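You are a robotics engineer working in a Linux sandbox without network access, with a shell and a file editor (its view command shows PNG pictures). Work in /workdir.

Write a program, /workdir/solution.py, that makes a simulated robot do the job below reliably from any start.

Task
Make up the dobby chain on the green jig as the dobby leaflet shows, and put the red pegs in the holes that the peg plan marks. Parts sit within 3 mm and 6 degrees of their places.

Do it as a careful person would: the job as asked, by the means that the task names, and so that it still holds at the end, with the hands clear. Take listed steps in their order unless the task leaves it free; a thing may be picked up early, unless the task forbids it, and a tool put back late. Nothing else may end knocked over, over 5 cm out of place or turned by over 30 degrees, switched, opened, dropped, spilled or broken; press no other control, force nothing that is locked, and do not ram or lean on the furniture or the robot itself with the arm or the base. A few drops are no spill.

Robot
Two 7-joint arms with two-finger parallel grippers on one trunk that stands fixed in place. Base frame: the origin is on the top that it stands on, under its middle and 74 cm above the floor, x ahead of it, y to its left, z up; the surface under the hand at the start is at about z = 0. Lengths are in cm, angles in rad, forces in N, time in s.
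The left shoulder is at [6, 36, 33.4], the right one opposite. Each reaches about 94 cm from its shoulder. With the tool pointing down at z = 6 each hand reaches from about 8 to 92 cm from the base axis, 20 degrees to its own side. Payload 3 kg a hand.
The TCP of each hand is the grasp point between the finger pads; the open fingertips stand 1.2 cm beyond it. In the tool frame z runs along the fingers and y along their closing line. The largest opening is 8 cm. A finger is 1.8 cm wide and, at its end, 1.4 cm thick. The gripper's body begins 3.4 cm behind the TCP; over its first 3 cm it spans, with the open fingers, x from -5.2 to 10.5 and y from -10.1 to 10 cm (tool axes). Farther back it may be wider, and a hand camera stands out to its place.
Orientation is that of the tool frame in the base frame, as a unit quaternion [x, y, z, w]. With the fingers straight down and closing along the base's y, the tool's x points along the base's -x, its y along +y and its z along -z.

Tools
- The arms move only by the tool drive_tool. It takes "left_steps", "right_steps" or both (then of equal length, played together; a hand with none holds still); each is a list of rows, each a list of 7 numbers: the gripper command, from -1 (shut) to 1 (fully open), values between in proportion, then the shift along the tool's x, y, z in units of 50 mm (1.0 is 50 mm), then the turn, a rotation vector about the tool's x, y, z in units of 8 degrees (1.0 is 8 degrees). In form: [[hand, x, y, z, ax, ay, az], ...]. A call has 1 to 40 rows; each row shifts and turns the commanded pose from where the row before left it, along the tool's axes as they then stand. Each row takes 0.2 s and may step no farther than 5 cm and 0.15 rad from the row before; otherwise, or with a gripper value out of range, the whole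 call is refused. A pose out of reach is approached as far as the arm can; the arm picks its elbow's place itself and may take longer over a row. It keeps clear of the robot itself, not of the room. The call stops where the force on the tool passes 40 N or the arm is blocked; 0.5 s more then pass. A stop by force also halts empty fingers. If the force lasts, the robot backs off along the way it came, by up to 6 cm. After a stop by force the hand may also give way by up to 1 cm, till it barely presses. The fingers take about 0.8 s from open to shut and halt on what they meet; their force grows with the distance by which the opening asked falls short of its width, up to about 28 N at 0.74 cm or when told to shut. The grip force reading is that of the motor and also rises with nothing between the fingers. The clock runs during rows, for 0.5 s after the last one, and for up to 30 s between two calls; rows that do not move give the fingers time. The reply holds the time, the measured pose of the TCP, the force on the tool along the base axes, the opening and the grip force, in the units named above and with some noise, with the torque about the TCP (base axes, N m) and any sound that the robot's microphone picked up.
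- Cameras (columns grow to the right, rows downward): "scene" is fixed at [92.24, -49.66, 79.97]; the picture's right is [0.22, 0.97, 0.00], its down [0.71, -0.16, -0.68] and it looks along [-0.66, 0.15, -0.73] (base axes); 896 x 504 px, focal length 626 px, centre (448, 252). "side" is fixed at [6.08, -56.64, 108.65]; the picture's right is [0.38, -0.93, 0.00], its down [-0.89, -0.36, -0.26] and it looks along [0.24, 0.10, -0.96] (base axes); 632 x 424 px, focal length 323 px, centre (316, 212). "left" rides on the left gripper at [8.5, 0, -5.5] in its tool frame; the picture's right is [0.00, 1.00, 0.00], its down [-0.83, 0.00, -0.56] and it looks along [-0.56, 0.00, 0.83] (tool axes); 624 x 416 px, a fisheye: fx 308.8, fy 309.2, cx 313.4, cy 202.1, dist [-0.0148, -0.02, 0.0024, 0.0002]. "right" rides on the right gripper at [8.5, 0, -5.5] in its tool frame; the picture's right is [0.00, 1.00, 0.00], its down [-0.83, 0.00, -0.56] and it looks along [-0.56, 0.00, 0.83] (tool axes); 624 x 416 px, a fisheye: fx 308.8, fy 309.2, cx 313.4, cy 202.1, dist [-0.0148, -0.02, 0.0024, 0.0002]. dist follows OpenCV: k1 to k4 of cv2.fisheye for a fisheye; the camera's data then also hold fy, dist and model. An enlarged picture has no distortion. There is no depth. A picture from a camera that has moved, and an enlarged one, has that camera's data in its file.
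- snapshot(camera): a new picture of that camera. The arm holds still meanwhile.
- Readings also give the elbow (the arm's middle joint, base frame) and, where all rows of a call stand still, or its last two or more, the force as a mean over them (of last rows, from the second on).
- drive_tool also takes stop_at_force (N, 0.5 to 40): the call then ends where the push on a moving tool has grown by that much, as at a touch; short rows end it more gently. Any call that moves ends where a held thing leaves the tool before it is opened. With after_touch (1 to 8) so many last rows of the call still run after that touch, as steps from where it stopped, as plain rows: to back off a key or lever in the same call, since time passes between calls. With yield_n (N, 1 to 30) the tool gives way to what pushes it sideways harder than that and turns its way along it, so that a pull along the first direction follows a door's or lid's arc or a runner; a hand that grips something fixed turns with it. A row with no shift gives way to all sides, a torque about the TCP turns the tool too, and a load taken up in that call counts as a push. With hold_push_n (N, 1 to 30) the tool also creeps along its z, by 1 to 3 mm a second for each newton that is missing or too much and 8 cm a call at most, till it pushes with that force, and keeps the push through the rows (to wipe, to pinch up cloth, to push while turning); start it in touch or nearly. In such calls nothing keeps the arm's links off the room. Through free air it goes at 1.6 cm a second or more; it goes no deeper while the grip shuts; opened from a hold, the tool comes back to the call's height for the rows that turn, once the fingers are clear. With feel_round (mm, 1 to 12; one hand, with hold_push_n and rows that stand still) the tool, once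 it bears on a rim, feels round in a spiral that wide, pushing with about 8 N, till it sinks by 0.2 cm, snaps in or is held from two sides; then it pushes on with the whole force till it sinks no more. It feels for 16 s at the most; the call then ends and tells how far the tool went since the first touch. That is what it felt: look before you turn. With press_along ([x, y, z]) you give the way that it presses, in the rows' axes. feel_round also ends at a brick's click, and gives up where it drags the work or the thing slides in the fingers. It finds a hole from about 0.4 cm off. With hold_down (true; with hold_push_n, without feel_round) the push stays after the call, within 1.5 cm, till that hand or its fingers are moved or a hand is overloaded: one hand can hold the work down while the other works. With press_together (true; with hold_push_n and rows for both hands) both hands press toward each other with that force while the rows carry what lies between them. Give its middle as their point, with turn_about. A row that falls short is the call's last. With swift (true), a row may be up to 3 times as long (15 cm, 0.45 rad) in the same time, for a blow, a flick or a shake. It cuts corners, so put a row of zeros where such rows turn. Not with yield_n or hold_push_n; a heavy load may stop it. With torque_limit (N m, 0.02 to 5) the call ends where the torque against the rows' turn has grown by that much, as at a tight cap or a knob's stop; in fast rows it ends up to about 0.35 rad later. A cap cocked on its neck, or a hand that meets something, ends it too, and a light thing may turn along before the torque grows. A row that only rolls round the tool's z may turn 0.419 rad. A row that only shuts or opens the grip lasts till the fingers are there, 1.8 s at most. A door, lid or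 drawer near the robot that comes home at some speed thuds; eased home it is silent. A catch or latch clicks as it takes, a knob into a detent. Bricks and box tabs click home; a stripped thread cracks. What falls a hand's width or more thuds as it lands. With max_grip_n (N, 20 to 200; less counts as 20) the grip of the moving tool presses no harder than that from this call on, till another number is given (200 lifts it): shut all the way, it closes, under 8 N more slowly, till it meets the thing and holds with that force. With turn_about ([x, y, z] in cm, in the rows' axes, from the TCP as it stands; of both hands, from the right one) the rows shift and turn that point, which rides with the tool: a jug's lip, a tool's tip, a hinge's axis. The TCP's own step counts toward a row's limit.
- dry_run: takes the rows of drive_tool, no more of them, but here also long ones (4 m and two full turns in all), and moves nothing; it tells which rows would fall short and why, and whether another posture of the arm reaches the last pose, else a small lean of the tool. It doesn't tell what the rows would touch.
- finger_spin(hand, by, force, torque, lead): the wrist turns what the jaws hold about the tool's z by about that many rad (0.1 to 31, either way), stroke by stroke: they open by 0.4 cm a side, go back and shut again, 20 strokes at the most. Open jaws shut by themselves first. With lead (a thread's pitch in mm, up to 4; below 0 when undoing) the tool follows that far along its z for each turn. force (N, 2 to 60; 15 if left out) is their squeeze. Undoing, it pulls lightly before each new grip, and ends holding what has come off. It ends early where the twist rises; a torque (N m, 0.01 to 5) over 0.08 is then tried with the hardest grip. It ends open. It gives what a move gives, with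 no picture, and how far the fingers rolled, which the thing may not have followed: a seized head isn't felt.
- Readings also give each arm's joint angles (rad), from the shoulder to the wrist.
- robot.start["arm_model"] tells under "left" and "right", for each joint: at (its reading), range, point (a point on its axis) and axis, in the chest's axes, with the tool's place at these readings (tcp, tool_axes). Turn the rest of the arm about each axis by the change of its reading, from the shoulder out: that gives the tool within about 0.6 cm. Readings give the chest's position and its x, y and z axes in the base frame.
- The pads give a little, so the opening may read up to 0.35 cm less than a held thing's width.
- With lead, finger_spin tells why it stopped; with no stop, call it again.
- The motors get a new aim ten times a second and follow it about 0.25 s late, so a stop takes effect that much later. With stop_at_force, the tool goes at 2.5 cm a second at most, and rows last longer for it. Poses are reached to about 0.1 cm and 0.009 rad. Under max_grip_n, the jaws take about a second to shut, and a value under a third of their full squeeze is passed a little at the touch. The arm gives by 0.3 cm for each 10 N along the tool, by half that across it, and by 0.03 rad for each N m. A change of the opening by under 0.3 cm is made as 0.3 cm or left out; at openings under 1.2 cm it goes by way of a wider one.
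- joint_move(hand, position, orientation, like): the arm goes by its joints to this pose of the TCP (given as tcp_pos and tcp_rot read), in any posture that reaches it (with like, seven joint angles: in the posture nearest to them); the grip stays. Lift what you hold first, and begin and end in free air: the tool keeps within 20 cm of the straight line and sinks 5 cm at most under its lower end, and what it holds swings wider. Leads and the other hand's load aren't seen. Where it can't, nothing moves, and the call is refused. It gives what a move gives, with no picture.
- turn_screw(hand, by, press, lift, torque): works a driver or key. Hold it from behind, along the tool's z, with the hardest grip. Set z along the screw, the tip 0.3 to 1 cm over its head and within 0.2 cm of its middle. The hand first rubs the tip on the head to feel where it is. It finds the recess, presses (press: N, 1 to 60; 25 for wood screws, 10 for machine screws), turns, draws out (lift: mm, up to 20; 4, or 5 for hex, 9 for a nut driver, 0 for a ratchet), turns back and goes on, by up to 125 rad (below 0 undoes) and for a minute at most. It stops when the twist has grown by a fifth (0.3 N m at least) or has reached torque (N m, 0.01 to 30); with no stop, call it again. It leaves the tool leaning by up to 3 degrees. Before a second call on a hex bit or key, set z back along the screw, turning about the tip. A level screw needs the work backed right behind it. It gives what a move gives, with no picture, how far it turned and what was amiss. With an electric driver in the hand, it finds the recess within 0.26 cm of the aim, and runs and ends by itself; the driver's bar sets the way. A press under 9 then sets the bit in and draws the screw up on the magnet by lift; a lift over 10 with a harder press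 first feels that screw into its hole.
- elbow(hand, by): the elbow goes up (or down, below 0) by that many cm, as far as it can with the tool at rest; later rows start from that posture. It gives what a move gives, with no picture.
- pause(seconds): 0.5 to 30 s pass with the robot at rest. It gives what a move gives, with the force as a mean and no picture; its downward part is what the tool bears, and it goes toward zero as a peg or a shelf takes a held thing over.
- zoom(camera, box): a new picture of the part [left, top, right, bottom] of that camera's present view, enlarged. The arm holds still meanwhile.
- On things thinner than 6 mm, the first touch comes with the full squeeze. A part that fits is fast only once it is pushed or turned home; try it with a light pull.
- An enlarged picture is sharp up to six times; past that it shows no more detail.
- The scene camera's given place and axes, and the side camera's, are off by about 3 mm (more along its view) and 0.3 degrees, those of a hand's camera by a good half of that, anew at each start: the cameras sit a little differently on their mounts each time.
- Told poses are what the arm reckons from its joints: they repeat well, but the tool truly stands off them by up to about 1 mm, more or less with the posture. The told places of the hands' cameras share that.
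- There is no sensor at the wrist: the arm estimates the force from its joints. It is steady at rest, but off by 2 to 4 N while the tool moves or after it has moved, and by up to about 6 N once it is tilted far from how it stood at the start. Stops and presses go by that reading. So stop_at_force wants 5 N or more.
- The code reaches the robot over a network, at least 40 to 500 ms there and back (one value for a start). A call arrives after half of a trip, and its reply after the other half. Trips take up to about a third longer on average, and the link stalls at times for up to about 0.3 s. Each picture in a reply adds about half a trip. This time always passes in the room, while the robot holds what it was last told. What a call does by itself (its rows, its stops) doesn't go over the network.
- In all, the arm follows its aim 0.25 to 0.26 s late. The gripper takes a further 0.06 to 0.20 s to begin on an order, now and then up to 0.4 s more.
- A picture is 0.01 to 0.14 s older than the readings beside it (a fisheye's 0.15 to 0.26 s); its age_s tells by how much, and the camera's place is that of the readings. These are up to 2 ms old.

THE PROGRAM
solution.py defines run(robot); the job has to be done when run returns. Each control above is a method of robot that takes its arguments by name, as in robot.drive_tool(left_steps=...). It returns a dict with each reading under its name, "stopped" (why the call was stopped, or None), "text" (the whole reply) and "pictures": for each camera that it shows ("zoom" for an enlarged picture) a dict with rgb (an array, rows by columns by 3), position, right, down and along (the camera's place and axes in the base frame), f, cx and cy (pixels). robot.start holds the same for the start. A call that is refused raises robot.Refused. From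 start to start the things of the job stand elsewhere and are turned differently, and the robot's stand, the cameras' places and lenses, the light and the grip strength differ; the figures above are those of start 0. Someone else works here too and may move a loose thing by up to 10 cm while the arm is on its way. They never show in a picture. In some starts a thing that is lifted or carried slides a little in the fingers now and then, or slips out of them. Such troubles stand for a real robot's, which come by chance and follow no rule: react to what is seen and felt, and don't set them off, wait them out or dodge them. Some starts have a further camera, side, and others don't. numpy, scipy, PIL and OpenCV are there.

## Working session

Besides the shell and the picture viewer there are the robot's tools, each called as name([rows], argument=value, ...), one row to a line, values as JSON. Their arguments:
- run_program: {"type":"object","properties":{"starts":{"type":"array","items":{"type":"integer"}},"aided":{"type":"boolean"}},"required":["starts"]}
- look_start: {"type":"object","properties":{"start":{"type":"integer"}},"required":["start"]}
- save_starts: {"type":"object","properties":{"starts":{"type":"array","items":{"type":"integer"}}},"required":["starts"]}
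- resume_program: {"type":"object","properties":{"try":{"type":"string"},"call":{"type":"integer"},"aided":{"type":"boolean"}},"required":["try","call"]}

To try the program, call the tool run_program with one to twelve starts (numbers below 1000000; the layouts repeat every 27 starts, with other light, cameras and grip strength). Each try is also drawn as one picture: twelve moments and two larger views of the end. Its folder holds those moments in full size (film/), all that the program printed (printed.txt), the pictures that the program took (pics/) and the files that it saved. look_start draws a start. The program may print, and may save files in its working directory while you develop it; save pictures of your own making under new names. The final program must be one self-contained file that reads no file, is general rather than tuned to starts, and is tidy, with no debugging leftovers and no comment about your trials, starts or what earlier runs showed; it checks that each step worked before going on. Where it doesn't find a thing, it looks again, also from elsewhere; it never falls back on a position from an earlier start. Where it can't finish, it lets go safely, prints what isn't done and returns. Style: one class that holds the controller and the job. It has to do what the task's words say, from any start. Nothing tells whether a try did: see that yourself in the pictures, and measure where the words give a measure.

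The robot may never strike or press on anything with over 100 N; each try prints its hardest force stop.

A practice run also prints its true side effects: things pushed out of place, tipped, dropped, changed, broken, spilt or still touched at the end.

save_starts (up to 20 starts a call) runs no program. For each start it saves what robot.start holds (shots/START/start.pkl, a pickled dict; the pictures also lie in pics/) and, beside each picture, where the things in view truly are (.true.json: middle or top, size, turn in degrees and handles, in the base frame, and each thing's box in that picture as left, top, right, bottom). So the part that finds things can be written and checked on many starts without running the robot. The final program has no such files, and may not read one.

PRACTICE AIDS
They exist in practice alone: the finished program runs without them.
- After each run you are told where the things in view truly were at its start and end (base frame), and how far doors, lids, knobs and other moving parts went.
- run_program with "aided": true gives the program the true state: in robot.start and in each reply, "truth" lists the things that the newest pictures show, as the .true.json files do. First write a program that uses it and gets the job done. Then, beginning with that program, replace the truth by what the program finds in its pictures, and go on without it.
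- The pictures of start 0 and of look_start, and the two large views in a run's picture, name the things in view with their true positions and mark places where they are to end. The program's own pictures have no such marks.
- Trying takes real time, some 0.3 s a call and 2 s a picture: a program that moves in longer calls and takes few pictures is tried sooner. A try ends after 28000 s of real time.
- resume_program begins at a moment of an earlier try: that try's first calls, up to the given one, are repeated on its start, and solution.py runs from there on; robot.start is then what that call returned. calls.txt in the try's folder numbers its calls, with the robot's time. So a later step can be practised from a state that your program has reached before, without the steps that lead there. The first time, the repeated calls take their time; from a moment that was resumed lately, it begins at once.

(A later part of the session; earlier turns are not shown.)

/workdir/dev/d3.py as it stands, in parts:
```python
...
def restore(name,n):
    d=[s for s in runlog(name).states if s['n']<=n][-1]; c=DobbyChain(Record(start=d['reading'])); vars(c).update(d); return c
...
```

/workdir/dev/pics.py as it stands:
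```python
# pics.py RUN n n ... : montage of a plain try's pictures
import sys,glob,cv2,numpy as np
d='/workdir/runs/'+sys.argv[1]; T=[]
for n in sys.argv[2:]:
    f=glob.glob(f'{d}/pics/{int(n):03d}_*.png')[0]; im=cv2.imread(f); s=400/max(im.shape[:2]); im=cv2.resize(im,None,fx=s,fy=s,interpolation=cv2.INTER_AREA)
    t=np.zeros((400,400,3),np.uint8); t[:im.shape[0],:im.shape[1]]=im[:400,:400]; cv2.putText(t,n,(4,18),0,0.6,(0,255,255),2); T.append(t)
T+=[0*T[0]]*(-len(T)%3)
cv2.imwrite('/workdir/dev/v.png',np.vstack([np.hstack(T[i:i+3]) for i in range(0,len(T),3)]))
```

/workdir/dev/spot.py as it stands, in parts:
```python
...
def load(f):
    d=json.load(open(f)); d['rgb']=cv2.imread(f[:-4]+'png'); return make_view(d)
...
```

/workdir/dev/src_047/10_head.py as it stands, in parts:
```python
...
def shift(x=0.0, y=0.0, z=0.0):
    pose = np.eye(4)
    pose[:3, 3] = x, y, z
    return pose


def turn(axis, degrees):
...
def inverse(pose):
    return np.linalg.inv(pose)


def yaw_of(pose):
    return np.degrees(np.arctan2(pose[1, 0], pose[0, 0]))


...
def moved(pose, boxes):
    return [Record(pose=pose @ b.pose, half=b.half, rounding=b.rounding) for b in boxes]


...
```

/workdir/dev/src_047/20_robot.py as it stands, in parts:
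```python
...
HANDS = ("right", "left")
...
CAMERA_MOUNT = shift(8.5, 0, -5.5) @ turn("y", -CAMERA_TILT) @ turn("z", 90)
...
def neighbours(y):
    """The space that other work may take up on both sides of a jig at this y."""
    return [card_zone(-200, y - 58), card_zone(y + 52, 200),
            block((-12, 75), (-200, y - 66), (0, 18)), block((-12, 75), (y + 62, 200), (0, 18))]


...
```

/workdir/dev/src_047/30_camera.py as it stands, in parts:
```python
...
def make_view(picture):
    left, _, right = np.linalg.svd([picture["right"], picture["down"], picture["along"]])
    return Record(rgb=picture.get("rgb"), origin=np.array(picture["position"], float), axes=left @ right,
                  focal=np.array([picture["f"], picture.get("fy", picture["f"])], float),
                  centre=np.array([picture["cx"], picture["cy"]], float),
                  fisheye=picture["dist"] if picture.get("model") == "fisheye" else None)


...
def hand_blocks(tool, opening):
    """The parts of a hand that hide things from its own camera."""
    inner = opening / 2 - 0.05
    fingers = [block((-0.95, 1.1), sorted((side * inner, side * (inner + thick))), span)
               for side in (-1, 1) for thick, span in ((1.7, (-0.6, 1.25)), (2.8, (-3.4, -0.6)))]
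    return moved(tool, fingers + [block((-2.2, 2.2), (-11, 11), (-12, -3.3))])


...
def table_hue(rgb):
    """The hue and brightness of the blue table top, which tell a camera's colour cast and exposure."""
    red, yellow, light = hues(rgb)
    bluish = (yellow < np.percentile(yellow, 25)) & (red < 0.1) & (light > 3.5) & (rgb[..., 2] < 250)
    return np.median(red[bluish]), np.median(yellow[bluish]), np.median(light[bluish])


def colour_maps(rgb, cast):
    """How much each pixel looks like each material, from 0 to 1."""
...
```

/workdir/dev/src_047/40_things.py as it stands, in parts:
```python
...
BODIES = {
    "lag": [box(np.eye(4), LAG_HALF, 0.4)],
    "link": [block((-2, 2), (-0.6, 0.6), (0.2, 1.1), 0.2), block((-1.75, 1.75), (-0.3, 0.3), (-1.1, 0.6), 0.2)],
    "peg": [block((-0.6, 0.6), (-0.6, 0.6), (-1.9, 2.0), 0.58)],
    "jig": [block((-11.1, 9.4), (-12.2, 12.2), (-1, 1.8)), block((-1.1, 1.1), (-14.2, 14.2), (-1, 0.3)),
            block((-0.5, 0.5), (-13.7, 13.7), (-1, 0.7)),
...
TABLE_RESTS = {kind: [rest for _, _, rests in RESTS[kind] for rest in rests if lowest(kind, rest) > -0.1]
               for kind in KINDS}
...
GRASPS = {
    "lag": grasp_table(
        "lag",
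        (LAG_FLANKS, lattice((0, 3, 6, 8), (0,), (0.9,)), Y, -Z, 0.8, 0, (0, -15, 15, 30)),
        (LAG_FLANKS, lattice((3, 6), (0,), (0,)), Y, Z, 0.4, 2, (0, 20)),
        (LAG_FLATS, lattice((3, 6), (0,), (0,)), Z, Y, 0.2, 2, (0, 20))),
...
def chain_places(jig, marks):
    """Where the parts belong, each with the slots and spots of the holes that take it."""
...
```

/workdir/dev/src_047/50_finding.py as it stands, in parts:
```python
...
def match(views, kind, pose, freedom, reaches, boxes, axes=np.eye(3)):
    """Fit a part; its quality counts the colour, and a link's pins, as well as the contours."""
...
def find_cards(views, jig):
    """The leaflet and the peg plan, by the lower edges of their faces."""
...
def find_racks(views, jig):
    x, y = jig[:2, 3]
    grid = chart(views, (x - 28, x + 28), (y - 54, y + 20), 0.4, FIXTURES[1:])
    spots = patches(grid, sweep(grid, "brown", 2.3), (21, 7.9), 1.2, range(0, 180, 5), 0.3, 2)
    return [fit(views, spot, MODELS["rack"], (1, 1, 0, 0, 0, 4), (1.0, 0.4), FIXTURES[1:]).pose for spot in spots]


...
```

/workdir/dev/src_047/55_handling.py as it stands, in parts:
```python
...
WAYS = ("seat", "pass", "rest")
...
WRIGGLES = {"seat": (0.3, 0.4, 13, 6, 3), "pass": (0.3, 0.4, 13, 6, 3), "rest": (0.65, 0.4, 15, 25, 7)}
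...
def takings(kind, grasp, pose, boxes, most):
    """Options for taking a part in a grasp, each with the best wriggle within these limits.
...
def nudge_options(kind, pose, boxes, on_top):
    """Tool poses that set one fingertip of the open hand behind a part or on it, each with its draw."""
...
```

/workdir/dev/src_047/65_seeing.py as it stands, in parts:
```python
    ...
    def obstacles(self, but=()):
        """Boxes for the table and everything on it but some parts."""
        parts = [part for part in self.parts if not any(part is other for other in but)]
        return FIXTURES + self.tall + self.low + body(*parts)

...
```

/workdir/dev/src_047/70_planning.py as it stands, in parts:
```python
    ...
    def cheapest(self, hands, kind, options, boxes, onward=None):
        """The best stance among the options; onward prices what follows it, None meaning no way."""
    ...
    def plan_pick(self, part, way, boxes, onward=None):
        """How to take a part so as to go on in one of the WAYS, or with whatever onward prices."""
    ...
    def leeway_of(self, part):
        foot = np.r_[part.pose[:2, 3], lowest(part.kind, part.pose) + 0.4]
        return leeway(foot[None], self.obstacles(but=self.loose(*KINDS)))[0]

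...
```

```bash
cd /workdir && grep -n -A14 "^def card_zone\|^def neighbours\|^FIXTURES\|^AIRWAY\|^def find_cards" src/*.py | cut -c1-190; sed -n 1,12p runs/048_start152/calls.txt | cut -c1-200; grep -n "" runs/048_start152/calls.txt | sed -n 374,392p | cut -c1-160; wc -l runs/048_start151/calls.txt; cat runs/048_start151/printed.txt
```

```text
src/20_robot.py:53:FIXTURES = [
src/20_robot.py-54-    block((-60, 130), (-200, 200), (-30, 0)),
src/20_robot.py-55-    *(box(turn("z", yaw), (5.2, 2.2, 5.5)) for yaw in range(0, 180, 45)),
src/20_robot.py-56-    block((-3, 3), (-3, 3), (0, 9)), block((-10, 7.5), (-3, 3), (8.8, 12)),
src/20_robot.py-57-    box(shift(-6.6, 0, 40) @ turn("y", -12.4), (2.6, 2.6, 34), 2.0),
src/20_robot.py-58-    block((-22, -4), (-10, 10), (60, 80)),
src/20_robot.py-59-    block((-10, 4.5), (26.3, 45.7), (-1, 2.5)), block((-10, 4.5), (-45.7, -26.3), (-1, 2.5)),
src/20_robot.py-60-    block((-12, 13.3), (28.7, 43.3), (-8, 12), 7.2), block((-12, 13.3), (-43.3, -28.7), (-8, 12), 7.2)]
src/20_robot.py-61-REAR_EDGE = -4.0
src/20_robot.py-62-# Long moves keep over the things on the table and away from the furniture round it.
src/20_robot.py:63:AIRWAY = [block((-60, 130), (-200, 200), (-30, 6)), block((-90, -26), (-200, 200), (0, 150)),
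src/20_robot.py-64-          block((73, 130), (-200, 200), (0, 150))]
src/20_robot.py-65-
src/20_robot.py-66-
src/20_robot.py:67:def card_zone(first, last):
src/20_robot.py-68-    """The space at the back of the table, between two values of y, where cards may lean."""
src/20_robot.py-69-    return box(shift(45, (first + last) / 2) @ turn("y", 22) @ shift(15, 0, 15), (15, (last - first) / 2, 18))
src/20_robot.py-70-
src/20_robot.py-71-
src/20_robot.py:72:def neighbours(y):
src/20_robot.py-73-    """The space that other work may take up on both sides of a jig at this y."""
src/20_robot.py-74-    return [card_zone(-200, y - 58), card_zone(y + 52, 200),
src/20_robot.py-75-            block((-12, 75), (-200, y - 66), (0, 18)), block((-12, 75), (y + 62, 200), (0, 18))]
src/20_robot.py-76-
src/20_robot.py-77-
src/20_robot.py-78-def spread(opening, fixed, moving):
src/20_robot.py-79-    """The balls of a hand, given on one side and with the fingers shut, at an opening or at each of several."""
src/20_robot.py-80-    balls = np.vstack([fixed, moving, moving * (1, -1, 1, 1)])
src/20_robot.py-81-    sides = np.repeat((0, 0.5, -0.5), (len(fixed), len(moving), len(moving)))
src/20_robot.py-82-    return balls + np.multiply.outer(opening, np.outer(sides, (0, 1, 0, 0)))
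src/20_robot.py-83-
src/20_robot.py-84-
src/20_robot.py-85-def finger_balls(opening):
src/20_robot.py-86-    return spread(opening, np.zeros((0, 4)), FINGER_BALLS)
--
src/50_finding.py:293:def find_cards(views, jig):
src/50_finding.py-294-    """The leaflet and the peg plan, by the lower edges of their faces."""
src/50_finding.py-295-    x, y = jig[:2, 3]
src/50_finding.py-296-    grid = chart(views, (x + 10, x + 42), (y - 54, y + 46), 0.4, FIXTURES[1:])
src/50_finding.py-297-    pale, cards = sweep(grid, "pale", 0.3), {}
src/50_finding.py-298-    for name, (_, wide) in CARD_SIZES.items():
src/50_finding.py-299-        for spot in patches(grid, pale, (3, wide), 2, range(-36, 37, 3), 0.2, 1, open_back=True):
src/50_finding.py-300-            found = fit(views, spot @ shift(-1.5), MODELS[name], (1.5, 1.5, 0, 0, 0, 5), (2.5, 1.0, 0.4), FIXTURES[1:])
src/50_finding.py-301-            if found.quality > 0.35:
src/50_finding.py-302-                cards[name] = found.pose
src/50_finding.py-303-                pale[np.abs(carry(inverse(found.pose), grid.points)[..., 1]) < wide / 2 + 1] = 0
src/50_finding.py-304-    return cards
src/50_finding.py-305-
src/50_finding.py-306-
src/50_finding.py-307-def find_racks(views, jig):
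1 1.7 s drive_tool
2 2.9 s drive_tool
3 6.3 s joint_move
4 8.4 s joint_move
5 9.5 s pause
6 9.7 s snapshot
7 11.8 s joint_move
8 13.0 s pause
9 13.2 s snapshot
10 14.7 s joint_move
11 15.9 s pause
12 16.1 s snapshot
374:374 587.2 s snapshot
375:375 620.8 s joint_move
376:376 622.6 s joint_move
377:377 623.5 s joint_move
378:378 624.5 s joint_move
379:379 625.7 s pause
380:380 625.9 s zoom
381:381 627.5 s joint_move
382:382 630.6 s joint_move
383:383 634.1 s joint_move
384:384 635.2 s pause
385:385 635.4 s zoom
386:386 636.8 s joint_move
387:387 638.8 s joint_move
388:388 640.6 s joint_move
389:389 641.8 s pause
390:390 641.9 s zoom
391:391 658.8 s joint_move
392:392 661.9 s joint_move
2148 runs/048_start151/calls.txt
Setback: the right hand closed on 0.0 cm instead of a link.
Setback: the right arm was stopped on its way.
Setback: the right arm was stopped on its way.
Setback: a peg is no longer where it was seen.
Setback: the left hand was stopped on its way.
Setback: a peg is no longer where it was seen.
Setback: the left hand was stopped on its way.
Setback: the right hand was stopped on its way.
The chain is made up and pegged.
```

View /workdir/runs/048_start151/film.png

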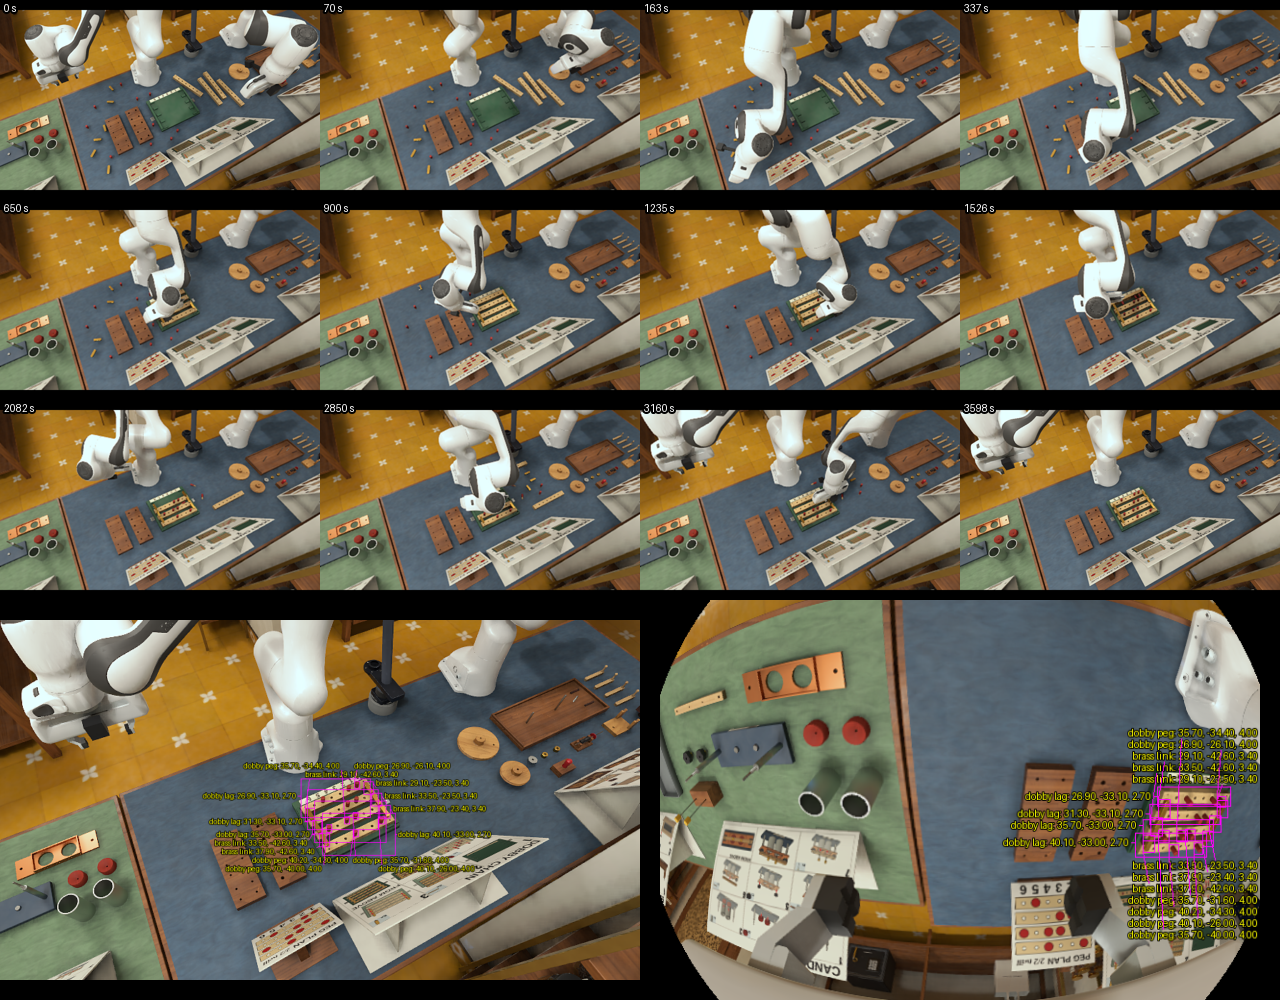

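```bash
cd /workdir && awk '{print $4,$5,$6,$7,$8}' runs/048_start151/calls.txt | sort | uniq -c | sort -rn | head -20; grep -n -i "stop\|force\|refus" runs/048_start151/calls.txt | head -30; ls runs/048_start151 runs/048_start151/film; cat dev/data.py | head -40; cat src/20_robot.py
```

```text
    635 drive_tool    
    583 joint_move    
    465 pause    
    322 zoom    
    143 snapshot    
runs/048_start151:
calls.txt
film
film.png
pics
printed.txt
solution.py

runs/048_start151/film:
00_0s.png
01_70s.png
02_163s.png
03_337s.png
04_650s.png
05_900s.png
06_1235s.png
07_1526s.png
08_2082s.png
09_2850s.png
10_3160s.png
11_3598s.png
import sys,pickle,time,glob,os
exec(''.join(open(f).read() for f in sorted(glob.glob('/workdir/src/[1-5]*.py'))))
np.set_printoptions(precision=2,suppress=True,linewidth=170)
def load(s):
    f=sorted(glob.glob(f'/workdir/runs/01[3-5]_start{s}/log.pkl'))[-1]
    L=pickle.load(open(f,'rb')); V=[]; truth={}
    for l in L:
        p=dict(l['pic']); p['rgb']=cv2.imdecode(p['rgb'],1); v=make_view(p); v.tag=l['tag']; v.hand=l['hand']; r=l['reading']; v.reading=r
        v.tool=shift(*r[v.hand+'_tcp_pos']); v.tool[:3,:3]=Rotation.from_quat(r[v.hand+'_tcp_rot']).as_matrix()
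        V.append(v)
        for t in r.get('truth',[]): truth[(t['name'],tuple(t['centre']))]=t
    return V,list(truth.values())
STARTS=sorted({int(f.split('start')[1].split('/')[0]) for f in glob.glob('/workdir/runs/01[3-5]_start*/log.pkl')})
def save(name,ims,cols,sc=1):
    h=max(x.shape[0] for x in ims); w=max(x.shape[1] for x in ims); rows=-(-len(ims)//cols)
    M=np.zeros((rows*h,cols*w,3),np.uint8)
    for i,x in enumerate(ims):
        if x.ndim==2: x=np.dstack([x]*3)
        M[i//cols*h:i//cols*h+x.shape[0],i%cols*w:i%cols*w+x.shape[1]]=x
    if sc!=1: M=cv2.resize(M,None,fx=sc,fy=sc,interpolation=cv2.INTER_AREA if sc<1 else cv2.INTER_CUBIC)
    cv2.imwrite(name,M[...,::-1])
# ---------------------------------------------------------------- the robot

HANDS = ("right", "left")
OTHER = {"right": "left", "left": "right"}
MIRROR = {"right": np.eye(4), "left": np.diag([1.0, -1, 1, 1])}
DOWN = np.diag([-1.0, 1, -1, 1])
ARM_BASE = shift(6, -36, 0.1)
# Modified Denavit-Hartenberg rows (a, d, alpha) of the right arm; the left is its mirror image.
DH = ((0, 33.3, 0), (0, 0, -90), (0, 31.6, 90), (8.25, 0, 90), (-8.25, 38.4, -90), (0, 0, 90),
      (8.8, 0, 90))
JOINT_FRAMES = [turn("x", alpha) @ shift(a, 0, d) for a, d, alpha in DH]
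JOINT_SIGN = np.array([1, 1, 1, -1, 1, -1, 1.0])
JOINT_ZERO = np.array([0, 0, 0, 0, 0, np.pi, 0])
JOINT_RANGE = np.array([[-2.862, -1.727, -2.862, 0.105, -2.862, -0.575, -3.647],
                        [2.862, 1.727, 2.862, 3.036, 2.862, 3.124, 2.076]])
FLANGE_TO_TOOL = shift(z=20.7) @ turn("z", 180)
PARKED = np.array([-1.5, -0.4, 0, 2.4, 0, 1.1, -1.5])
CAMERA_TILT = 34.2
CAMERA_MOUNT = shift(8.5, 0, -5.5) @ turn("y", -CAMERA_TILT) @ turn("z", 90)
FINGER_TIP = 1.2
PADS_TO_TOOL = shift(z=0.9 - FINGER_TIP)

# The arm's links as balls: link, centre in that link's frame, radius.
ARM_BALLS = np.array([
    (0, 0, 0, 3, 7.3), (0, 0, 0, 9, 6.2), (0, -6, 0, 4, 8.0), (0, -12, 0, 3, 7.0),
    (1, 0, 0, -17, 5.7), (1, 0, -1, -12, 5.7), (1, 0, -4, -6, 5.3), (1, 0, -7.5, 0, 5.7),
    (1, 0, -3, 0, 5.7), (2, 0, 0, 3, 5.7), (2, 0, 0, 7.5, 5.7), (2, 0, -6, 4, 5.3),
    (2, 0, -12, 1, 5.7), (2, 0, -17, 0, 5.7), (3, 0, 0, -10, 5.7), (3, 2, 1, -6, 5.5),
    (3, 8.25, 6, 0, 5.5), (3, 8.25, 2, 0, 5.5), (3, 5, 4, -3, 5.3), (4, 0, 0, 2, 5.5),
    (4, 0, 0, 6, 5.5), (4, -4, 3, 4, 5.3), (4, -8.25, 9.5, 0, 5.7), (4, -7, 6, 1, 5.5),
    (5, 0, 0, -22, 5.7), (5, 0, 3, -18, 5.0), (5, 0, 7, -14, 3.8), (5, 0, 8.5, -10, 3.5),
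    (5, 0, 9, -6, 3.8), (5, 0, 8, 0, 5.0), (5, 0, 5, 0, 5.0), (6, 0, 0, 1, 4.8),
    (6, 4.5, 0, 1, 5.0), (6, 8.8, 4, 0, 5.2), (6, 8.8, -1, 0, 4.6)])
ARM_LINK, ARM_RADIUS = ARM_BALLS[:, 0].astype(int), ARM_BALLS[:, 4]
SHOULDER = (ARM_LINK == 1) & (ARM_BALLS[:, 3] > -10)
# The gripper's body, wrist and camera in the tool frame.
PALM_BALLS = np.vstack([
    balls_at(lattice((-1, 1), np.linspace(-9.2, 9.2, 15), (-4.4,)), 1.05),
    balls_at(lattice((0,), np.linspace(-8.2, 8.2, 9), (-6.5, -9.5)), 2.25),
    balls_at(lattice((-4.4,), (-0.8, 0.8), (-5.3, -7.5)), 1.0),
    [(0, 0, -13, 4.6), (0, 0, -17, 4.6), (0, 6, -13.5, 3.2), (0, -6, -13.5, 3.2),
     (9.3, 0, -6.6, 2.4), (6.3, 0, -8, 1.3), (3.5, 0, -9.3, 1.6)]])
# Points all over one finger, which thickens toward its root.
FINGER_BALLS = np.array([
    (x, depth * np.interp(z, (-3.4, -2.4, -1.3, -0.6), (2.65, 2.3, 1.6, 1.45)), z, 0)
    for x, depth, z in lattice((-0.9, -0.3, 0.3, 0.9), (0, 0.5, 1), np.linspace(FINGER_TIP, -3.4, 8))])
# The whole hand in few balls, for long moves.
COARSE_HAND = np.vstack([
    balls_at(lattice((0,), (-7.5, -2.5, 2.5, 7.5), (-6.3, -11.5)), 3.7),
    balls_at(lattice((0,), (-4.5, 0, 4.5), (-1.0,)), 2.6),
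    [(0, 0, -16, 4.8), (9.3, 0, -6.6, 2.4), (5, 0, -8.6, 2.0), (-3.8, 0, -6.4, 2.6)]])
# The table, the camera mast between the arms and the arms' own feet.
FIXTURES = [
    block((-60, 130), (-200, 200), (-30, 0)),
    *(box(turn("z", yaw), (5.2, 2.2, 5.5)) for yaw in range(0, 180, 45)),
    block((-3, 3), (-3, 3), (0, 9)), block((-10, 7.5), (-3, 3), (8.8, 12)),
    box(shift(-6.6, 0, 40) @ turn("y", -12.4), (2.6, 2.6, 34), 2.0),
    block((-22, -4), (-10, 10), (60, 80)),
    block((-10, 4.5), (26.3, 45.7), (-1, 2.5)), block((-10, 4.5), (-45.7, -26.3), (-1, 2.5)),
    block((-12, 13.3), (28.7, 43.3), (-8, 12), 7.2), block((-12, 13.3), (-43.3, -28.7), (-8, 12), 7.2)]
REAR_EDGE = -4.0
# Long moves keep over the things on the table and away from the furniture round it.
AIRWAY = [block((-60, 130), (-200, 200), (-30, 6)), block((-90, -26), (-200, 200), (0, 150)),
          block((73, 130), (-200, 200), (0, 150))]


def card_zone(first, last):
    """The space at the back of the table, between two values of y, where cards may lean."""
    return box(shift(45, (first + last) / 2) @ turn("y", 22) @ shift(15, 0, 15), (15, (last - first) / 2, 18))


def neighbours(y):
    """The space that other work may take up on both sides of a jig at this y."""
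    return [card_zone(-200, y - 58), card_zone(y + 52, 200),
            block((-12, 75), (-200, y - 66), (0, 18)), block((-12, 75), (y + 62, 200), (0, 18))]


def spread(opening, fixed, moving):
    """The balls of a hand, given on one side and with the fingers shut, at an opening or at each of several."""
    balls = np.vstack([fixed, moving, moving * (1, -1, 1, 1)])
    sides = np.repeat((0, 0.5, -0.5), (len(fixed), len(moving), len(moving)))
    return balls + np.multiply.outer(opening, np.outer(sides, (0, 1, 0, 0)))


def finger_balls(opening):
    return spread(opening, np.zeros((0, 4)), FINGER_BALLS)


def hand_balls(opening):
    return spread(opening, PALM_BALLS + (0, 0, 0, 0.3), FINGER_BALLS)


def hand_boxes(opening):
    """A hand as boxes in its tool frame, the fingers first."""
    fingers = [block((-0.9, 0.9), sorted((side * opening / 2, side * (opening / 2 + thick))), span)
               for side in (-1, 1) for thick, span in ((1.55, (-1.2, FINGER_TIP)), (2.7, (-3.4, -1.2)))]
    return fingers + [block((-2.2, 2.2), (-10.3, 10.3), (-12, -3.4)), block((-5.4, 0), (-1.8, 1.8), (-8.5, -4.3)),
                      block((2, 11.7), (-2.4, 2.4), (-11, -4.2), 1.5), block((-4.6, 4.6), (-9, 9), (-22, -10), 3)]


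def about_z(angles):
    poses = np.tile(np.eye(4), (len(angles), 1, 1))
    poses[:, 0, 0] = poses[:, 1, 1] = np.cos(angles)
    poses[:, 1, 0] = np.sin(angles)
    poses[:, 0, 1] = -poses[:, 1, 0]
    return poses


def link_frames(hand, postures):
    """Frames of links 0 to 7 and of the tool, for each row of joint readings."""
    angles = np.atleast_2d(postures) * JOINT_SIGN + JOINT_ZERO
    frames = [np.tile(MIRROR[hand] @ ARM_BASE, (len(angles), 1, 1))]
    for joint, fixed in enumerate(JOINT_FRAMES):
        frames.append(frames[-1] @ fixed @ about_z(angles[:, joint]))
    frames.append(frames[-1] @ FLANGE_TO_TOOL @ MIRROR[hand])
    return np.stack(frames, 1)


def arm_points(frames):
    frames = frames[:, ARM_LINK]
    return np.einsum("nbij,bj->nbi", frames[..., :3, :3], ARM_BALLS[:, 1:4]) + frames[..., :3, 3]


def whole_arm(hand, posture, balls=COARSE_HAND):
    """An arm with its hand as balls in the base frame."""
    frames = link_frames(hand, posture)
    points = np.vstack([arm_points(frames)[0], carry(frames[0, 8], balls[:, :3])])
    return np.c_[points, np.r_[ARM_RADIUS, balls[:, 3]]]


def ball_gap(points, radii, balls):
    """For each set of balls in a stack, the least gap to a set of fixed balls."""
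    gaps = cdist(points.reshape(-1, 3), balls[:, :3]) - balls[:, 3]
    return (gaps.min(1).reshape(points.shape[:2]) - radii).min(1)


def limit_margin(postures):
    return np.minimum(postures - JOINT_RANGE[0], JOINT_RANGE[1] - postures).min(-1)


def postures_for(hand, tool, samples=60):
    """Joint readings that give this tool pose, in closed form for sampled wrist rolls."""
    flange = inverse(ARM_BASE) @ MIRROR[hand] @ tool @ MIRROR[hand] @ inverse(FLANGE_TO_TOOL)
    q7 = np.linspace(*JOINT_RANGE[:, 6], samples)
    wrist = flange @ about_z(-q7) @ inverse(JOINT_FRAMES[6])
    shoulder = (inverse(wrist) @ [0, 0, 33.3, 1])[:, :3]
    upper, lower = np.hypot(31.6, 8.25), np.hypot(38.4, 8.25)
    found = []
    with np.errstate(invalid="ignore"):
        elbow = np.arccos((upper ** 2 + lower ** 2 - (shoulder ** 2).sum(1)) / (2 * upper * lower))
        q4 = elbow - np.pi - np.arctan2(8.25, 31.6) - np.arctan2(8.25, 38.4)
        across = 8.25 - 8.25 * np.cos(q4) - 31.6 * np.sin(q4)
        along = 8.25 * np.sin(q4) - 31.6 * np.cos(q4) - 38.4
        swing = np.arccos(along / np.hypot(shoulder[:, 0], shoulder[:, 1]))
        for wrist_side in (1, -1):
            q6 = np.arctan2(shoulder[:, 0], shoulder[:, 1]) + wrist_side * swing
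            sixth = JOINT_FRAMES[5] @ about_z(q6)
            seen = np.einsum("nij,nj->ni", sixth[:, :3, :3], shoulder)
            q5 = np.arctan2(0, across) - np.arctan2(seen[:, 1], seen[:, 0])
            forearm = JOINT_FRAMES[3] @ about_z(q4) @ JOINT_FRAMES[4] @ about_z(q5) @ sixth
            third = wrist[:, :3, :3] @ np.swapaxes(forearm[:, :3, :3], 1, 2)
            for side in (1, -1):
                q1 = np.arctan2(side * third[:, 1, 2], side * third[:, 0, 2])
                q2 = side * np.arccos(np.clip(third[:, 2, 2], -1, 1))
                q3 = np.arctan2(side * third[:, 2, 1], -side * third[:, 2, 0])
                postures = (np.c_[q1, q2, q3, q4, q5, q6, q7] - JOINT_ZERO) * JOINT_SIGN
                postures[:, :6] = (postures[:, :6] + np.pi) % (2 * np.pi) - np.pi
                found.append(postures[limit_margin(postures) > 0.05])
    found = np.concatenate(found)
    found = found[np.argsort(awkwardness(found))]
    if len(found) > 1:
        # With the forearm square to the tool the roll samples skip the upright postures.
        middles = (found[0] + found[1:6]) / 2
        middles = middles[np.abs(middles - found[0]).max(1) < 1.1]
        found = np.vstack([found, follow(hand, middles, tool)])
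    return found[np.isfinite(found[:, 0])]


def follow(hand, postures, tool):
    """Where the least joint motion takes these postures on the way to a nearby tool pose.

    A posture that can't get there comes back as NaN.
    """
    postures = np.array(postures, ndmin=2)
    if not len(postures):
        return postures
    goal = MIRROR[hand] @ tool @ MIRROR[hand]
    for _ in range(30):
        frames = link_frames("right", postures)
        way, spin = difference(frames[:, 8], goal)
        error = np.c_[way, 30 * spin]
        size = np.linalg.norm(error, axis=1, keepdims=True)
        if size.max() < 0.05:
            break
        axes = frames[:, 1:8, :3, 2] * JOINT_SIGN[:, None]
        levers = frames[:, 8:, :3, 3] - frames[:, 1:8, :3, 3]
        rates = np.concatenate([np.cross(axes, levers), 30 * axes], 2)
        step = error * np.minimum(1, 2.5 / np.maximum(size, 1e-9))
        damped = np.swapaxes(rates, 1, 2) @ rates + 2.0 * np.eye(6)
        postures += (rates @ np.linalg.solve(damped, step[..., None]))[..., 0]
    postures[(size[:, 0] > 0.1) | (limit_margin(postures) < 0.04)] = np.nan
    return postures


def column_clearance(tools, opening):
    """Room left between a hand and the arms' upright columns, less what its controller keeps."""
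    palm = np.array([(0, 8, -4.9, 12.7), (8.9, 0.4, -7, 12.3), (-5.9, 1.8, -4.1, 9.6)])
    guards = spread(opening, np.vstack([palm, palm * (1, -1, 1, 1)]), np.array([(0, 0.9, 0.4, 11.6)]))
    x, y, z = np.moveaxis(carry(tools, guards[..., :3]), -1, 0)
    distance = np.linalg.norm([x - ARM_BASE[0, 3], np.abs(y) + ARM_BASE[1, 3], np.maximum(z - 30, 0)], axis=0)
    return (distance - guards[..., 3]).min(-1) - 0.3


def self_clearance(frames, arm, palm):
    """Room left between an arm's far and near links, less what its controller keeps."""
    def gap(points, radii, chosen):
        distance = np.linalg.norm(points[:, :, None] - arm[:, None, chosen], axis=-1)
        return (distance - radii[:, None] - ARM_RADIUS[chosen]).min((1, 2))

    wrist = ARM_LINK >= 5
    low_palm = COARSE_HAND[:, 2] > -10
    return np.min([gap(arm[:, wrist], ARM_RADIUS[wrist], ARM_LINK <= 2) - 2.0,
                   gap(palm, COARSE_HAND[:, 3], SHOULDER | (ARM_LINK == 2)) - 4.0,
                   gap(palm[:, low_palm], COARSE_HAND[low_palm, 3], np.isin(ARM_LINK, (3, 4, 5)))], 0)


def awkwardness(postures):
    """A cost that prefers an upright arm with a straight wrist, away from the joint limits."""
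    q = np.atleast_2d(postures)
    return (0.5 * q[:, 2] ** 2 + 0.3 * q[:, 4] ** 2 + 0.1 * q[:, 0] ** 2 + 0.05 * (q[:, 6] + 0.8) ** 2
            + 12 * np.maximum(0, 0.3 - limit_margin(q)) + 3 * np.maximum(0, 0.8 - q[:, 3])
            + 4 * np.maximum(0, 0.1 - q[:, 5]) + 7 * np.maximum(0, -0.85 - q[:, 1]))
```

```bash
cd /workdir && cat > dev/plain.py <<'EOF'
exec(open('/workdir/dev/d3.py').read())
import json,re
def brief(p): return f"{p[:3,3]} z{p[:3,2]} yaw{yaw_of(p):.0f}"
num=lambda f:int(os.path.basename(f).split('_')[0])
def raw(f):
    d=json.load(open(f)); d['rgb']=np.ascontiguousarray(cv2.imread(f[:-4]+'png')[...,::-1]); return make_view(d)
def plain_views(run,lo,hi,pat='_(left|right)'):
    fs=sorted(glob.glob(f'/workdir/runs/{run}/pics/*.json'),key=num); V=[]
    cast={h:np.median([table_hue(raw(f).rgb) for f in [f for f in fs if h in f and num(f)>0][:3]],0) for h in HANDS}
    for f in fs:
        if lo<=num(f)<=hi and re.search(pat,f):
            v=raw(f); v.n=num(f); h='left' if 'left' in f else 'right'
            cam=np.eye(4); cam[:3,3]=v.origin; cam[:3,:3]=v.axes.T; v.tool=cam@inverse(CAMERA_MOUNT)
            v.smooth=cv2.GaussianBlur(v.rgb.astype(np.float32),(0,0),0.7); v.maps=colour_maps(v.rgb,cast[h]); v.blocks=hand_blocks(v.tool,8.0); v.balls=()
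            V.append(v)
    return V
EOF
cat > dev/r23.py <<'EOF'
exec(open('/workdir/dev/plain.py').read())
V=plain_views('048_start152',560,625); print([v.n for v in V])
jig=shift(33.5,-3,0)
cards=find_cards(V,jig); print({k:brief(p) for k,p in cards.items()})
racks=find_racks(V,jig); print([brief(p) for p in racks])
pickle.dump((jig,cards,racks),open('/workdir/dev/s152.pkl','wb'))
EOF
python3 dev/r23.py; head -c 600 runs/048_start152/pics/395_right.json; sed -n 360,376p runs/048_start152/calls.txt
```

```text
[583, 586, 590, 594, 598, 602, 608, 611, 615, 619, 623]
{'leaflet': '[51.76  5.78  0.  ] z[0. 0. 1.] yaw3', 'plan': '[ 52.81 -34.65   0.  ] z[0. 0. 1.] yaw4'}
['[ 31.16 -35.85   0.  ] z[0. 0. 1.] yaw1', '[ 33.27 -25.     0.  ] z[0. 0. 1.] yaw0']
{"position": [45.95, -45.87, 33.98], "right": [-0.0012, 1.0, -0.0012], "down": [1.0, 0.0012, -0.002], "along": [-0.002, -0.0012, -1.0], "f": 308.8, "cx": 313.4, "cy": 202.1, "fy": 309.2, "dist": [-0.0148, -0.02, 0.0024, 0.0002], "model": "fisheye", "age_s": 0.195}360 571.4 s joint_move
361 572.6 s pause
362 572.8 s snapshot
363 574.9 s joint_move
364 576.0 s pause
365 576.2 s snapshot
366 578.7 s joint_move
367 579.8 s pause
368 580.0 s snapshot
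369 581.7 s joint_move
370 582.9 s pause
371 583.0 s snapshot
372 585.8 s joint_move
373 587.0 s pause
374 587.2 s snapshot
375 620.8 s joint_move
376 622.6 s joint_move
```

```bash
cd /workdir && cat > dev/r24.py <<'EOF'
exec(open('/workdir/dev/plain.py').read())
jig,cards,racks=pickle.load(open('/workdir/dev/s152.pkl','rb'))
def scene(x,y,yaw,rest=2,seated=5):
    c=restore('044_start135',159)
    c.jig=jig; c.tall=[b for name,pose in cards.items() for b in moved(pose,BODIES[name])]+neighbours(jig[1,3])
    c.low=moved(jig,BODIES['jig'])+[b for p in racks for b in moved(p,BODIES['rack'])]
    marks=np.zeros((4,6),bool); marks[0,[0,1,4]]=marks[1,[1,2]]=marks[2,[2,3,5]]=marks[3,[0,3]]=True
    c.places=chain_places(jig,marks)
    c.parts=[Record(kind=p.kind,pose=p.pose,place=p,certain=True) for p in c.places[:7]+c.places[8:10]]
    part=Record(kind='link',pose=shift(x,y)@turn('z',yaw)@TABLE_RESTS['link'][rest],place=None,certain=True)
    c.parts.append(part); return c,part
if __name__=='__main__':
  print([brief(p) for p in TABLE_RESTS['link']])
  V=plain_views('048_start152',590,590)+plain_views('048_start152',629,629)+plain_views('048_start152',669,669)
  for r in (2,3):
    f=match(V,'link',shift(60.3,-48)@TABLE_RESTS['link'][r],(0.5,0.5,0.1,0,0,12),(0.9,0.4,0.2),[]); print(r,f.quality,brief(f.pose))
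  for rest in (2,3):
    c,part=scene(60.3,-48,0,rest); print(brief(part.pose),'leeway',c.leeway_of(part))
    boxes=c.obstacles(but=[part])
    for way in WAYS:
        c.known={}
        n=sum(len(takings('link',g,part.pose,boxes,np.zeros(5))) for g in GRASPS['link'])
        s=c.plan_pick(part,way,boxes); print('  ',way,n,s and (s.hand,s.grasp.width,s.gap,brief(s.tool)))
    for top in (False,True):
        o=nudge_options('link',part.pose,boxes,top); s=c.cheapest(HANDS,'link',o,boxes); print('   nudge',top,len(o),s and (s.hand,s.draw,brief(s.tool)))
EOF
python3 dev/r24.py
```

```text
['[0.  0.  1.1] z[0. 0. 1.] yaw0', '[0.  0.  1.1] z[ 0. -0. -1.] yaw0', '[0.   0.65 0.59] z[ 0. -1.  0.] yaw0', '[-0.   -0.65  0.59] z[0. 1. 0.] yaw180']
2 0.13300545585630877 [ 60.18 -46.81   0.65] z[-0. -1.  0.] yaw-0
3 0.6225006722860249 [ 60.41 -48.12   0.63] z[-0.  1.  0.] yaw-180
[ 60.3  -47.35   0.59] z[ 0. -1.  0.] yaw0 leeway 5.229769615521143
   seat 0 None
   pass 0 None
   rest 0 None
   nudge False 153 ('right', array([ 2.  , -3.46,  0.  ]), '[ 52.48 -45.42   1.64] z[ 0.04  0.25 -0.97] yaw80')
   nudge True 156 None
[ 60.3  -48.65   0.59] z[0. 1. 0.] yaw180 leeway 6.0
   seat 0 None
   pass 0 None
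   rest 0 None
   nudge False 0 None
   nudge True 0 None
```

```bash
cd /workdir && python3 - <<'EOF'
L=[l.split() for l in open('runs/048_start151/calls.txt')]
s='';prev=0
for n,t,_,c in L:
    t=float(t); 
    if t-prev>12: s+=f'\n[{n} {t:.0f}s +{t-prev:.0f}] '
    s+={'drive_tool':'d','joint_move':'j','pause':'','zoom':'Z','snapshot':'S'}[c]; prev=t
print(s)
EOF
```

```text
djjSjSjSjjjjSjSjSjSjSjZjSjZjSjSjSjSjSjjSjSjSjSjSjjSjZ
[77 128s +33] jZjZjZjZjZjZjZjZjZjjZjZjZjjZjZjZjZjZjZjZjZjZjZjZjZjZjZjZjZjZjZjZjZjZjZjZjZjZjZjZjZjZjZjZjZjZjZjZjZjZjZjjZjZjZjjZjZjZjjjjjZjjZjjjjZjSddddddSjjSddSddddddSjjjjjSddddddSjjSddSdddddddSjjSddddddSjjSddSdddddddSjjSddddddSjjSddSddddddSjjjjZddddddZjjZddZdddddddZjjZddddddZjZddZddddddZjjZdddddddjjdSjSjjSjSjSjSjSjSjjSjjS
[486 756s +32] jZjZjZjZjZjZ
[504 793s +15] jZddddddZjZddZddddddZjZddddddZjZddZddddddZjZddddddZjZddZddddddZ
[582 900s +12] jjZddddddZ
[594 947s +32] jjjdddddjdZjZjZ
[612 989s +19] jjjjjjZddddddZjZdjjdddddjjZjjjjZddZddddddZjjjjjjZddddddZjjjZddZddddddZjjZddddddZjjjjZddZddddddZjjZddddddZjjZddZddddddZjZddddddZjjZddZddddddZjZddddddZjZddZddddddZjZddddddZjZddZddddddZjjZddddddZjjjjZddZddddddZjjjZddddddZjjjjjZddZddddddZjjZddddddZjjjjZddZddddddZjjZddddddZjjjZddZddddddZjjdjjjSjSjSjSjSjjSjSjSjSjjS
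[989 1560s +32] jZjZjZjZjZjZjZjZjZjZjZjZjjjjjdSddddddS
[1041 1640s +12] jjdddddjdZjZjZjZjjSjjjjSjSjSjSjSjSjSjSjjS
[1096 1756s +32] jjZjZjZjZjZjZjZjZjZjSddddddSjSdjjdddddjjSjSddddjjdddddjdZjZjZjSjjjjdSjjSjSjSjSjSjSjjSjSjjS
[1214 1966s +32] jjZjZjZjZjZjZjZjZjZ
[1242 2019s +22] jjjjjZjSjjjjSjjSjSjSjSjSjSjjSjS
[1284 2114s +32] jjZjZjZjZjZjZjZjZjZ
[1312 2167s +23] jjjjjZddddddZjjdddddjjdZjZjZjZddddddZjjdddddjdZjZjZjZddddddZjjdddddjdZjZjZjZddddddZjjdddddjdZjZjZjjjZddddddZjjdddddjdZjZjZjZddddddZjjdddddjdZjZjZ
[1487 2450s +14] jjjjjSdddddjdSjjjjSjjSjSjjSjjSjSjSjSjSjjS
[1540 2565s +33] jZjZjZjZjZjZjZjZjZ
[1567 2620s +25] jjSddddddSjjdddddjjjdZjZjZ
[1598 2686s +17] jddddddjZjZjZ
[1614 2724s +16] jddddddjZjZjZ
[1630 2758s +12] jZdddddjdSjSjjSjSjjSjjSjSjSjSjSjjS
[1676 2850s +32] jjZjZjZjZjZjZjZjZjZjZjZjZjZjZjZjjddddddjZjZjZ
[1739 2957s +16] jjjjjZddddddZjjjdddddjjdZjZjjZjjSddddddSjjSddSdddddddSjjSddddddSjjSddSddddddSjjZddddddZjjZddZddddddZjZddddddZjZddZddddddZjjjjjjZddddddZjjZddZddddddZjZddddddZjjjjZddZddddddZjjZddddddZjjZddZdddddddZjjjjjZddddddZjjjjZddZddddddZjjZddddddZjjjjZddZddddddZjjZddddddZjjjjZddZddddddZjjjjjjZddddddZjZdjjdddddjjZjjZddZddddddZjjSjSjSjSjSjjSjSjSjSjjS
[2148 3598s +33] j
```

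```bash
cd /workdir && cat > dev/r25.py <<'EOF'
__name__='x'
exec(open('/workdir/dev/r24.py').read())
c,part=scene(60.3,-48.1+0.65,0,3); print(brief(part.pose))
full=c.tall
for name,tall in (('all',full),('no neighbours',full[:4]),('no cards',full[4:]),('none',[])):
    c.tall=tall; boxes=c.obstacles(but=[part])
    for way in ('rest',):
        c.known={}
        n=[sum(len(takings('link',g,part.pose,boxes,m)) for g in GRASPS['link']) for m in (np.zeros(5),WRIGGLES['rest'])]
        s=c.plan_pick(part,way,boxes); print(name,way,n,s and (s.hand,s.grasp.width,s.grasp.pitch,s.gap,brief(s.tool)))
c.tall=full
# map of where a link can be taken
for rest in (0,3):
  for yaw in (0,45,90,135):
    print('rest',rest,'yaw',yaw)
    for x in (62,59,56,53,50,47):
        row=''
        for y in (-44,-46,-48,-50,-52,-54,-56,-58):
            c,part=scene(x,y,yaw,rest); boxes=c.obstacles(but=[part])
            n=sum(len(takings('link',g,part.pose,boxes,np.zeros(5))) for g in GRASPS['link'])
            row+=f'{n:3d}'
        print(x,row)
EOF
time python3 dev/r25.py
```

```text
[ 60.3  -48.1    0.59] z[0. 1. 0.] yaw180
all rest [0, 0] None
no neighbours rest [0, 3] ('right', np.float64(4.0), -15, np.float64(0.3215132908278828), '[ 60.28 -47.76   1.54] z[ 0.06  0.36 -0.93] yaw-104')
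no cards rest [26, 27] ('right', np.float64(4.0), 0, np.float64(0.8599999999999994), '[ 60.3  -47.42   1.36] z[ 0.  0. -1.] yaw90')
none rest [30, 30] ('right', np.float64(4.0), 0, np.float64(0.8599999999999994), '[ 60.3  -47.42   1.36] z[ 0.  0. -1.] yaw90')
rest 0 yaw 0
62   0  1  7  7  0  0  0  0
59   0  0  1  1  0  0  0  0
56   0  9 17 17  1  0  0  0
53   9 25 46 48  7  7  3  0
50  28 37 57 56 11 10  5  0
47  42 50 66 67 31 26 22 19
rest 0 yaw 45
62   0  0  2  7  5  0  0  0
59   0  2  6 16 16  1  0  0
56   0  1  3 11 10  1  0  0
53   8 16 12 12 10  5  3  0
50  34 36 31 28 33 16  7  0
47  62 64 63 60 43 22  8  2
rest 0 yaw 90
62   0  0  4  4  0  0  0  0
59   0  0  0  0  0  0  0  0
56   0 12 16 14  2  1  1  0
53   6 24 39 41 13 11  5  0
50  20 33 49 49 18 16  8  0
47  32 44 59 61 37 30 24 11
rest 0 yaw 135
62   0  0  3  9  7  0  0  0
59   0  6  8 14 12  0  0  0
56   0  0  2  7  6  0  0  0
53   9 10  8  8  6  6  6  0
50  24 25 24 24 40 21 11  0
47  60 63 62 62 47 27 13  4
rest 3 yaw 0
62   0  0  0  0  0  0  0  0
59   0  0  0  0  0  0  0  0
56   0  3  3  2  0  0  0  0
53   0  6 14 10  7  6  3  0
50   3  9 16 17  7  9  4  0
47   7 15 19 19 15  9  6  3
rest 3 yaw 45
62   0  0  2  3  1  0  0  0
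59   0  0  3  7  4  0  0  0
56   0  0  1  3  3  0  0  0
53   0  1  2  2  2  1  2  0
50   3  3  4  4  4 10  6  0
47  17 18 21 26 18 10  8  0
rest 3 yaw 90
62   0  0  3  3  0  0  0  0
59   0  0  1  1  0  0  0  0
56   0  1  2  5  0  0  0  0
53   0  3 18 18  2  2  1  0
50  11 14 24 25  2  2  1  0
47  15 17 27 27  8  6  5  0
rest 3 yaw 135
62   0  0  1  1  0  0  0  0
59   0  0  3  8  7  0  0  0
56   0  0  2  6  6  0  0  0
53   6  6  5  6  6  0  0  0
50  12 13 10 10  6  2  1  0
47  22 22 22 23 15  5  2  0
real	0m40.213s
user	0m40.171s
sys	0m0.208s
```

```bash
cd /workdir && ls runs/048_start151/pics | grep png | sed 's/.png//' | sort -n | awk -F_ '$1>940 && $1<1330' | tr '\n' ' '; python3 - <<'EOF'
import cv2,numpy as np
T=[cv2.imread(f'/workdir/runs/048_start151/film/{n}.png') for n in ('07_1526s','08_2082s','09_2850s','06_1235s')]
print(T[0].shape)
T=[cv2.resize(t[int(t.shape[0]*.15):int(t.shape[0]*.8),int(t.shape[1]*.25):int(t.shape[1]*.8)],(640,425),interpolation=cv2.INTER_CUBIC) for t in T]
cv2.imwrite('/workdir/dev/v.png',np.vstack([np.hstack(T[:2]),np.hstack(T[2:])]))
EOF
```

```text
942_zoom 946_zoom 954_zoom 958_zoom 966_zoom 974_zoom 978_zoom 986_zoom 991_zoom 999_zoom 1006_zoom 1010_zoom 1018_zoom 1027_right 1030_right 1033_right 1036_right 1039_right 1043_right 1046_right 1049_right 1052_right 1057_right 1060_zoom 1063_zoom 1066_zoom 1069_zoom 1072_zoom 1075_zoom 1078_zoom 1081_zoom 1084_zoom 1087_zoom 1090_zoom 1093_zoom 1102_left 1110_left 1121_zoom 1124_zoom 1127_zoom 1130_zoom 1134_left 1140_right 1144_right 1147_right 1150_right 1153_right 1156_right 1159_right 1162_right 1166_right 1170_zoom 1173_zoom 1176_zoom 1179_zoom 1182_zoom 1185_zoom 1188_zoom 1192_zoom 1195_zoom 1198_right 1206_right 1209_right 1221_left 1224_left 1239_zoom 1242_zoom 1245_zoom 1249_left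 1256_right 1260_right 1263_right 1266_right 1269_right 1272_right 1275_right 1279_right 1282_right 1286_right 1290_zoom 1293_zoom 1296_zoom 1300_zoom 1303_zoom 1306_zoom 1309_zoom 1312_zoom 1315_zoom 1322_zoom 1325_left (400, 640, 3)
```

View /workdir/dev/v.png

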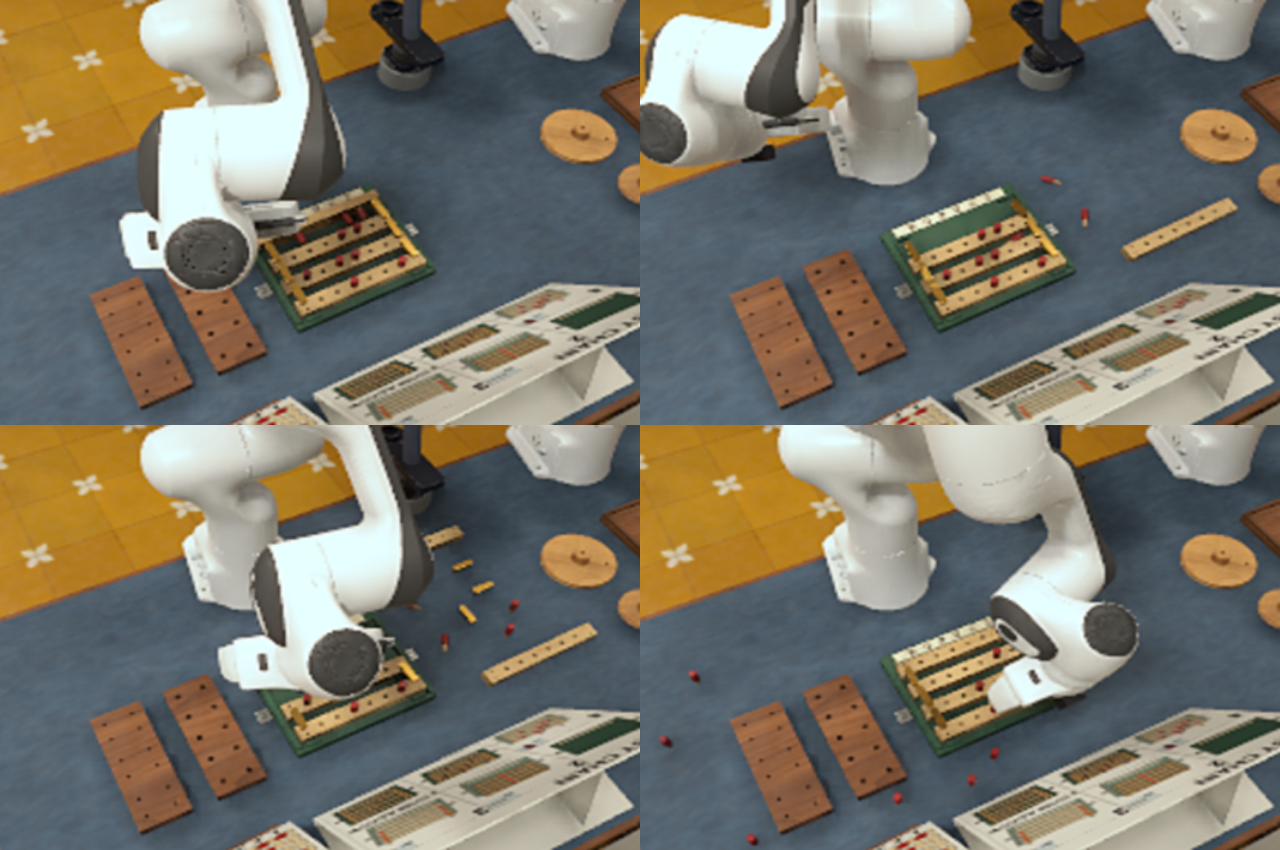

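```bash
cd /workdir && python3 dev/pics.py 048_start151 1018 1033 1046 1060 1063 1069 1078 1087 1102 1110 1121 1134
```

```text
(no output)
```

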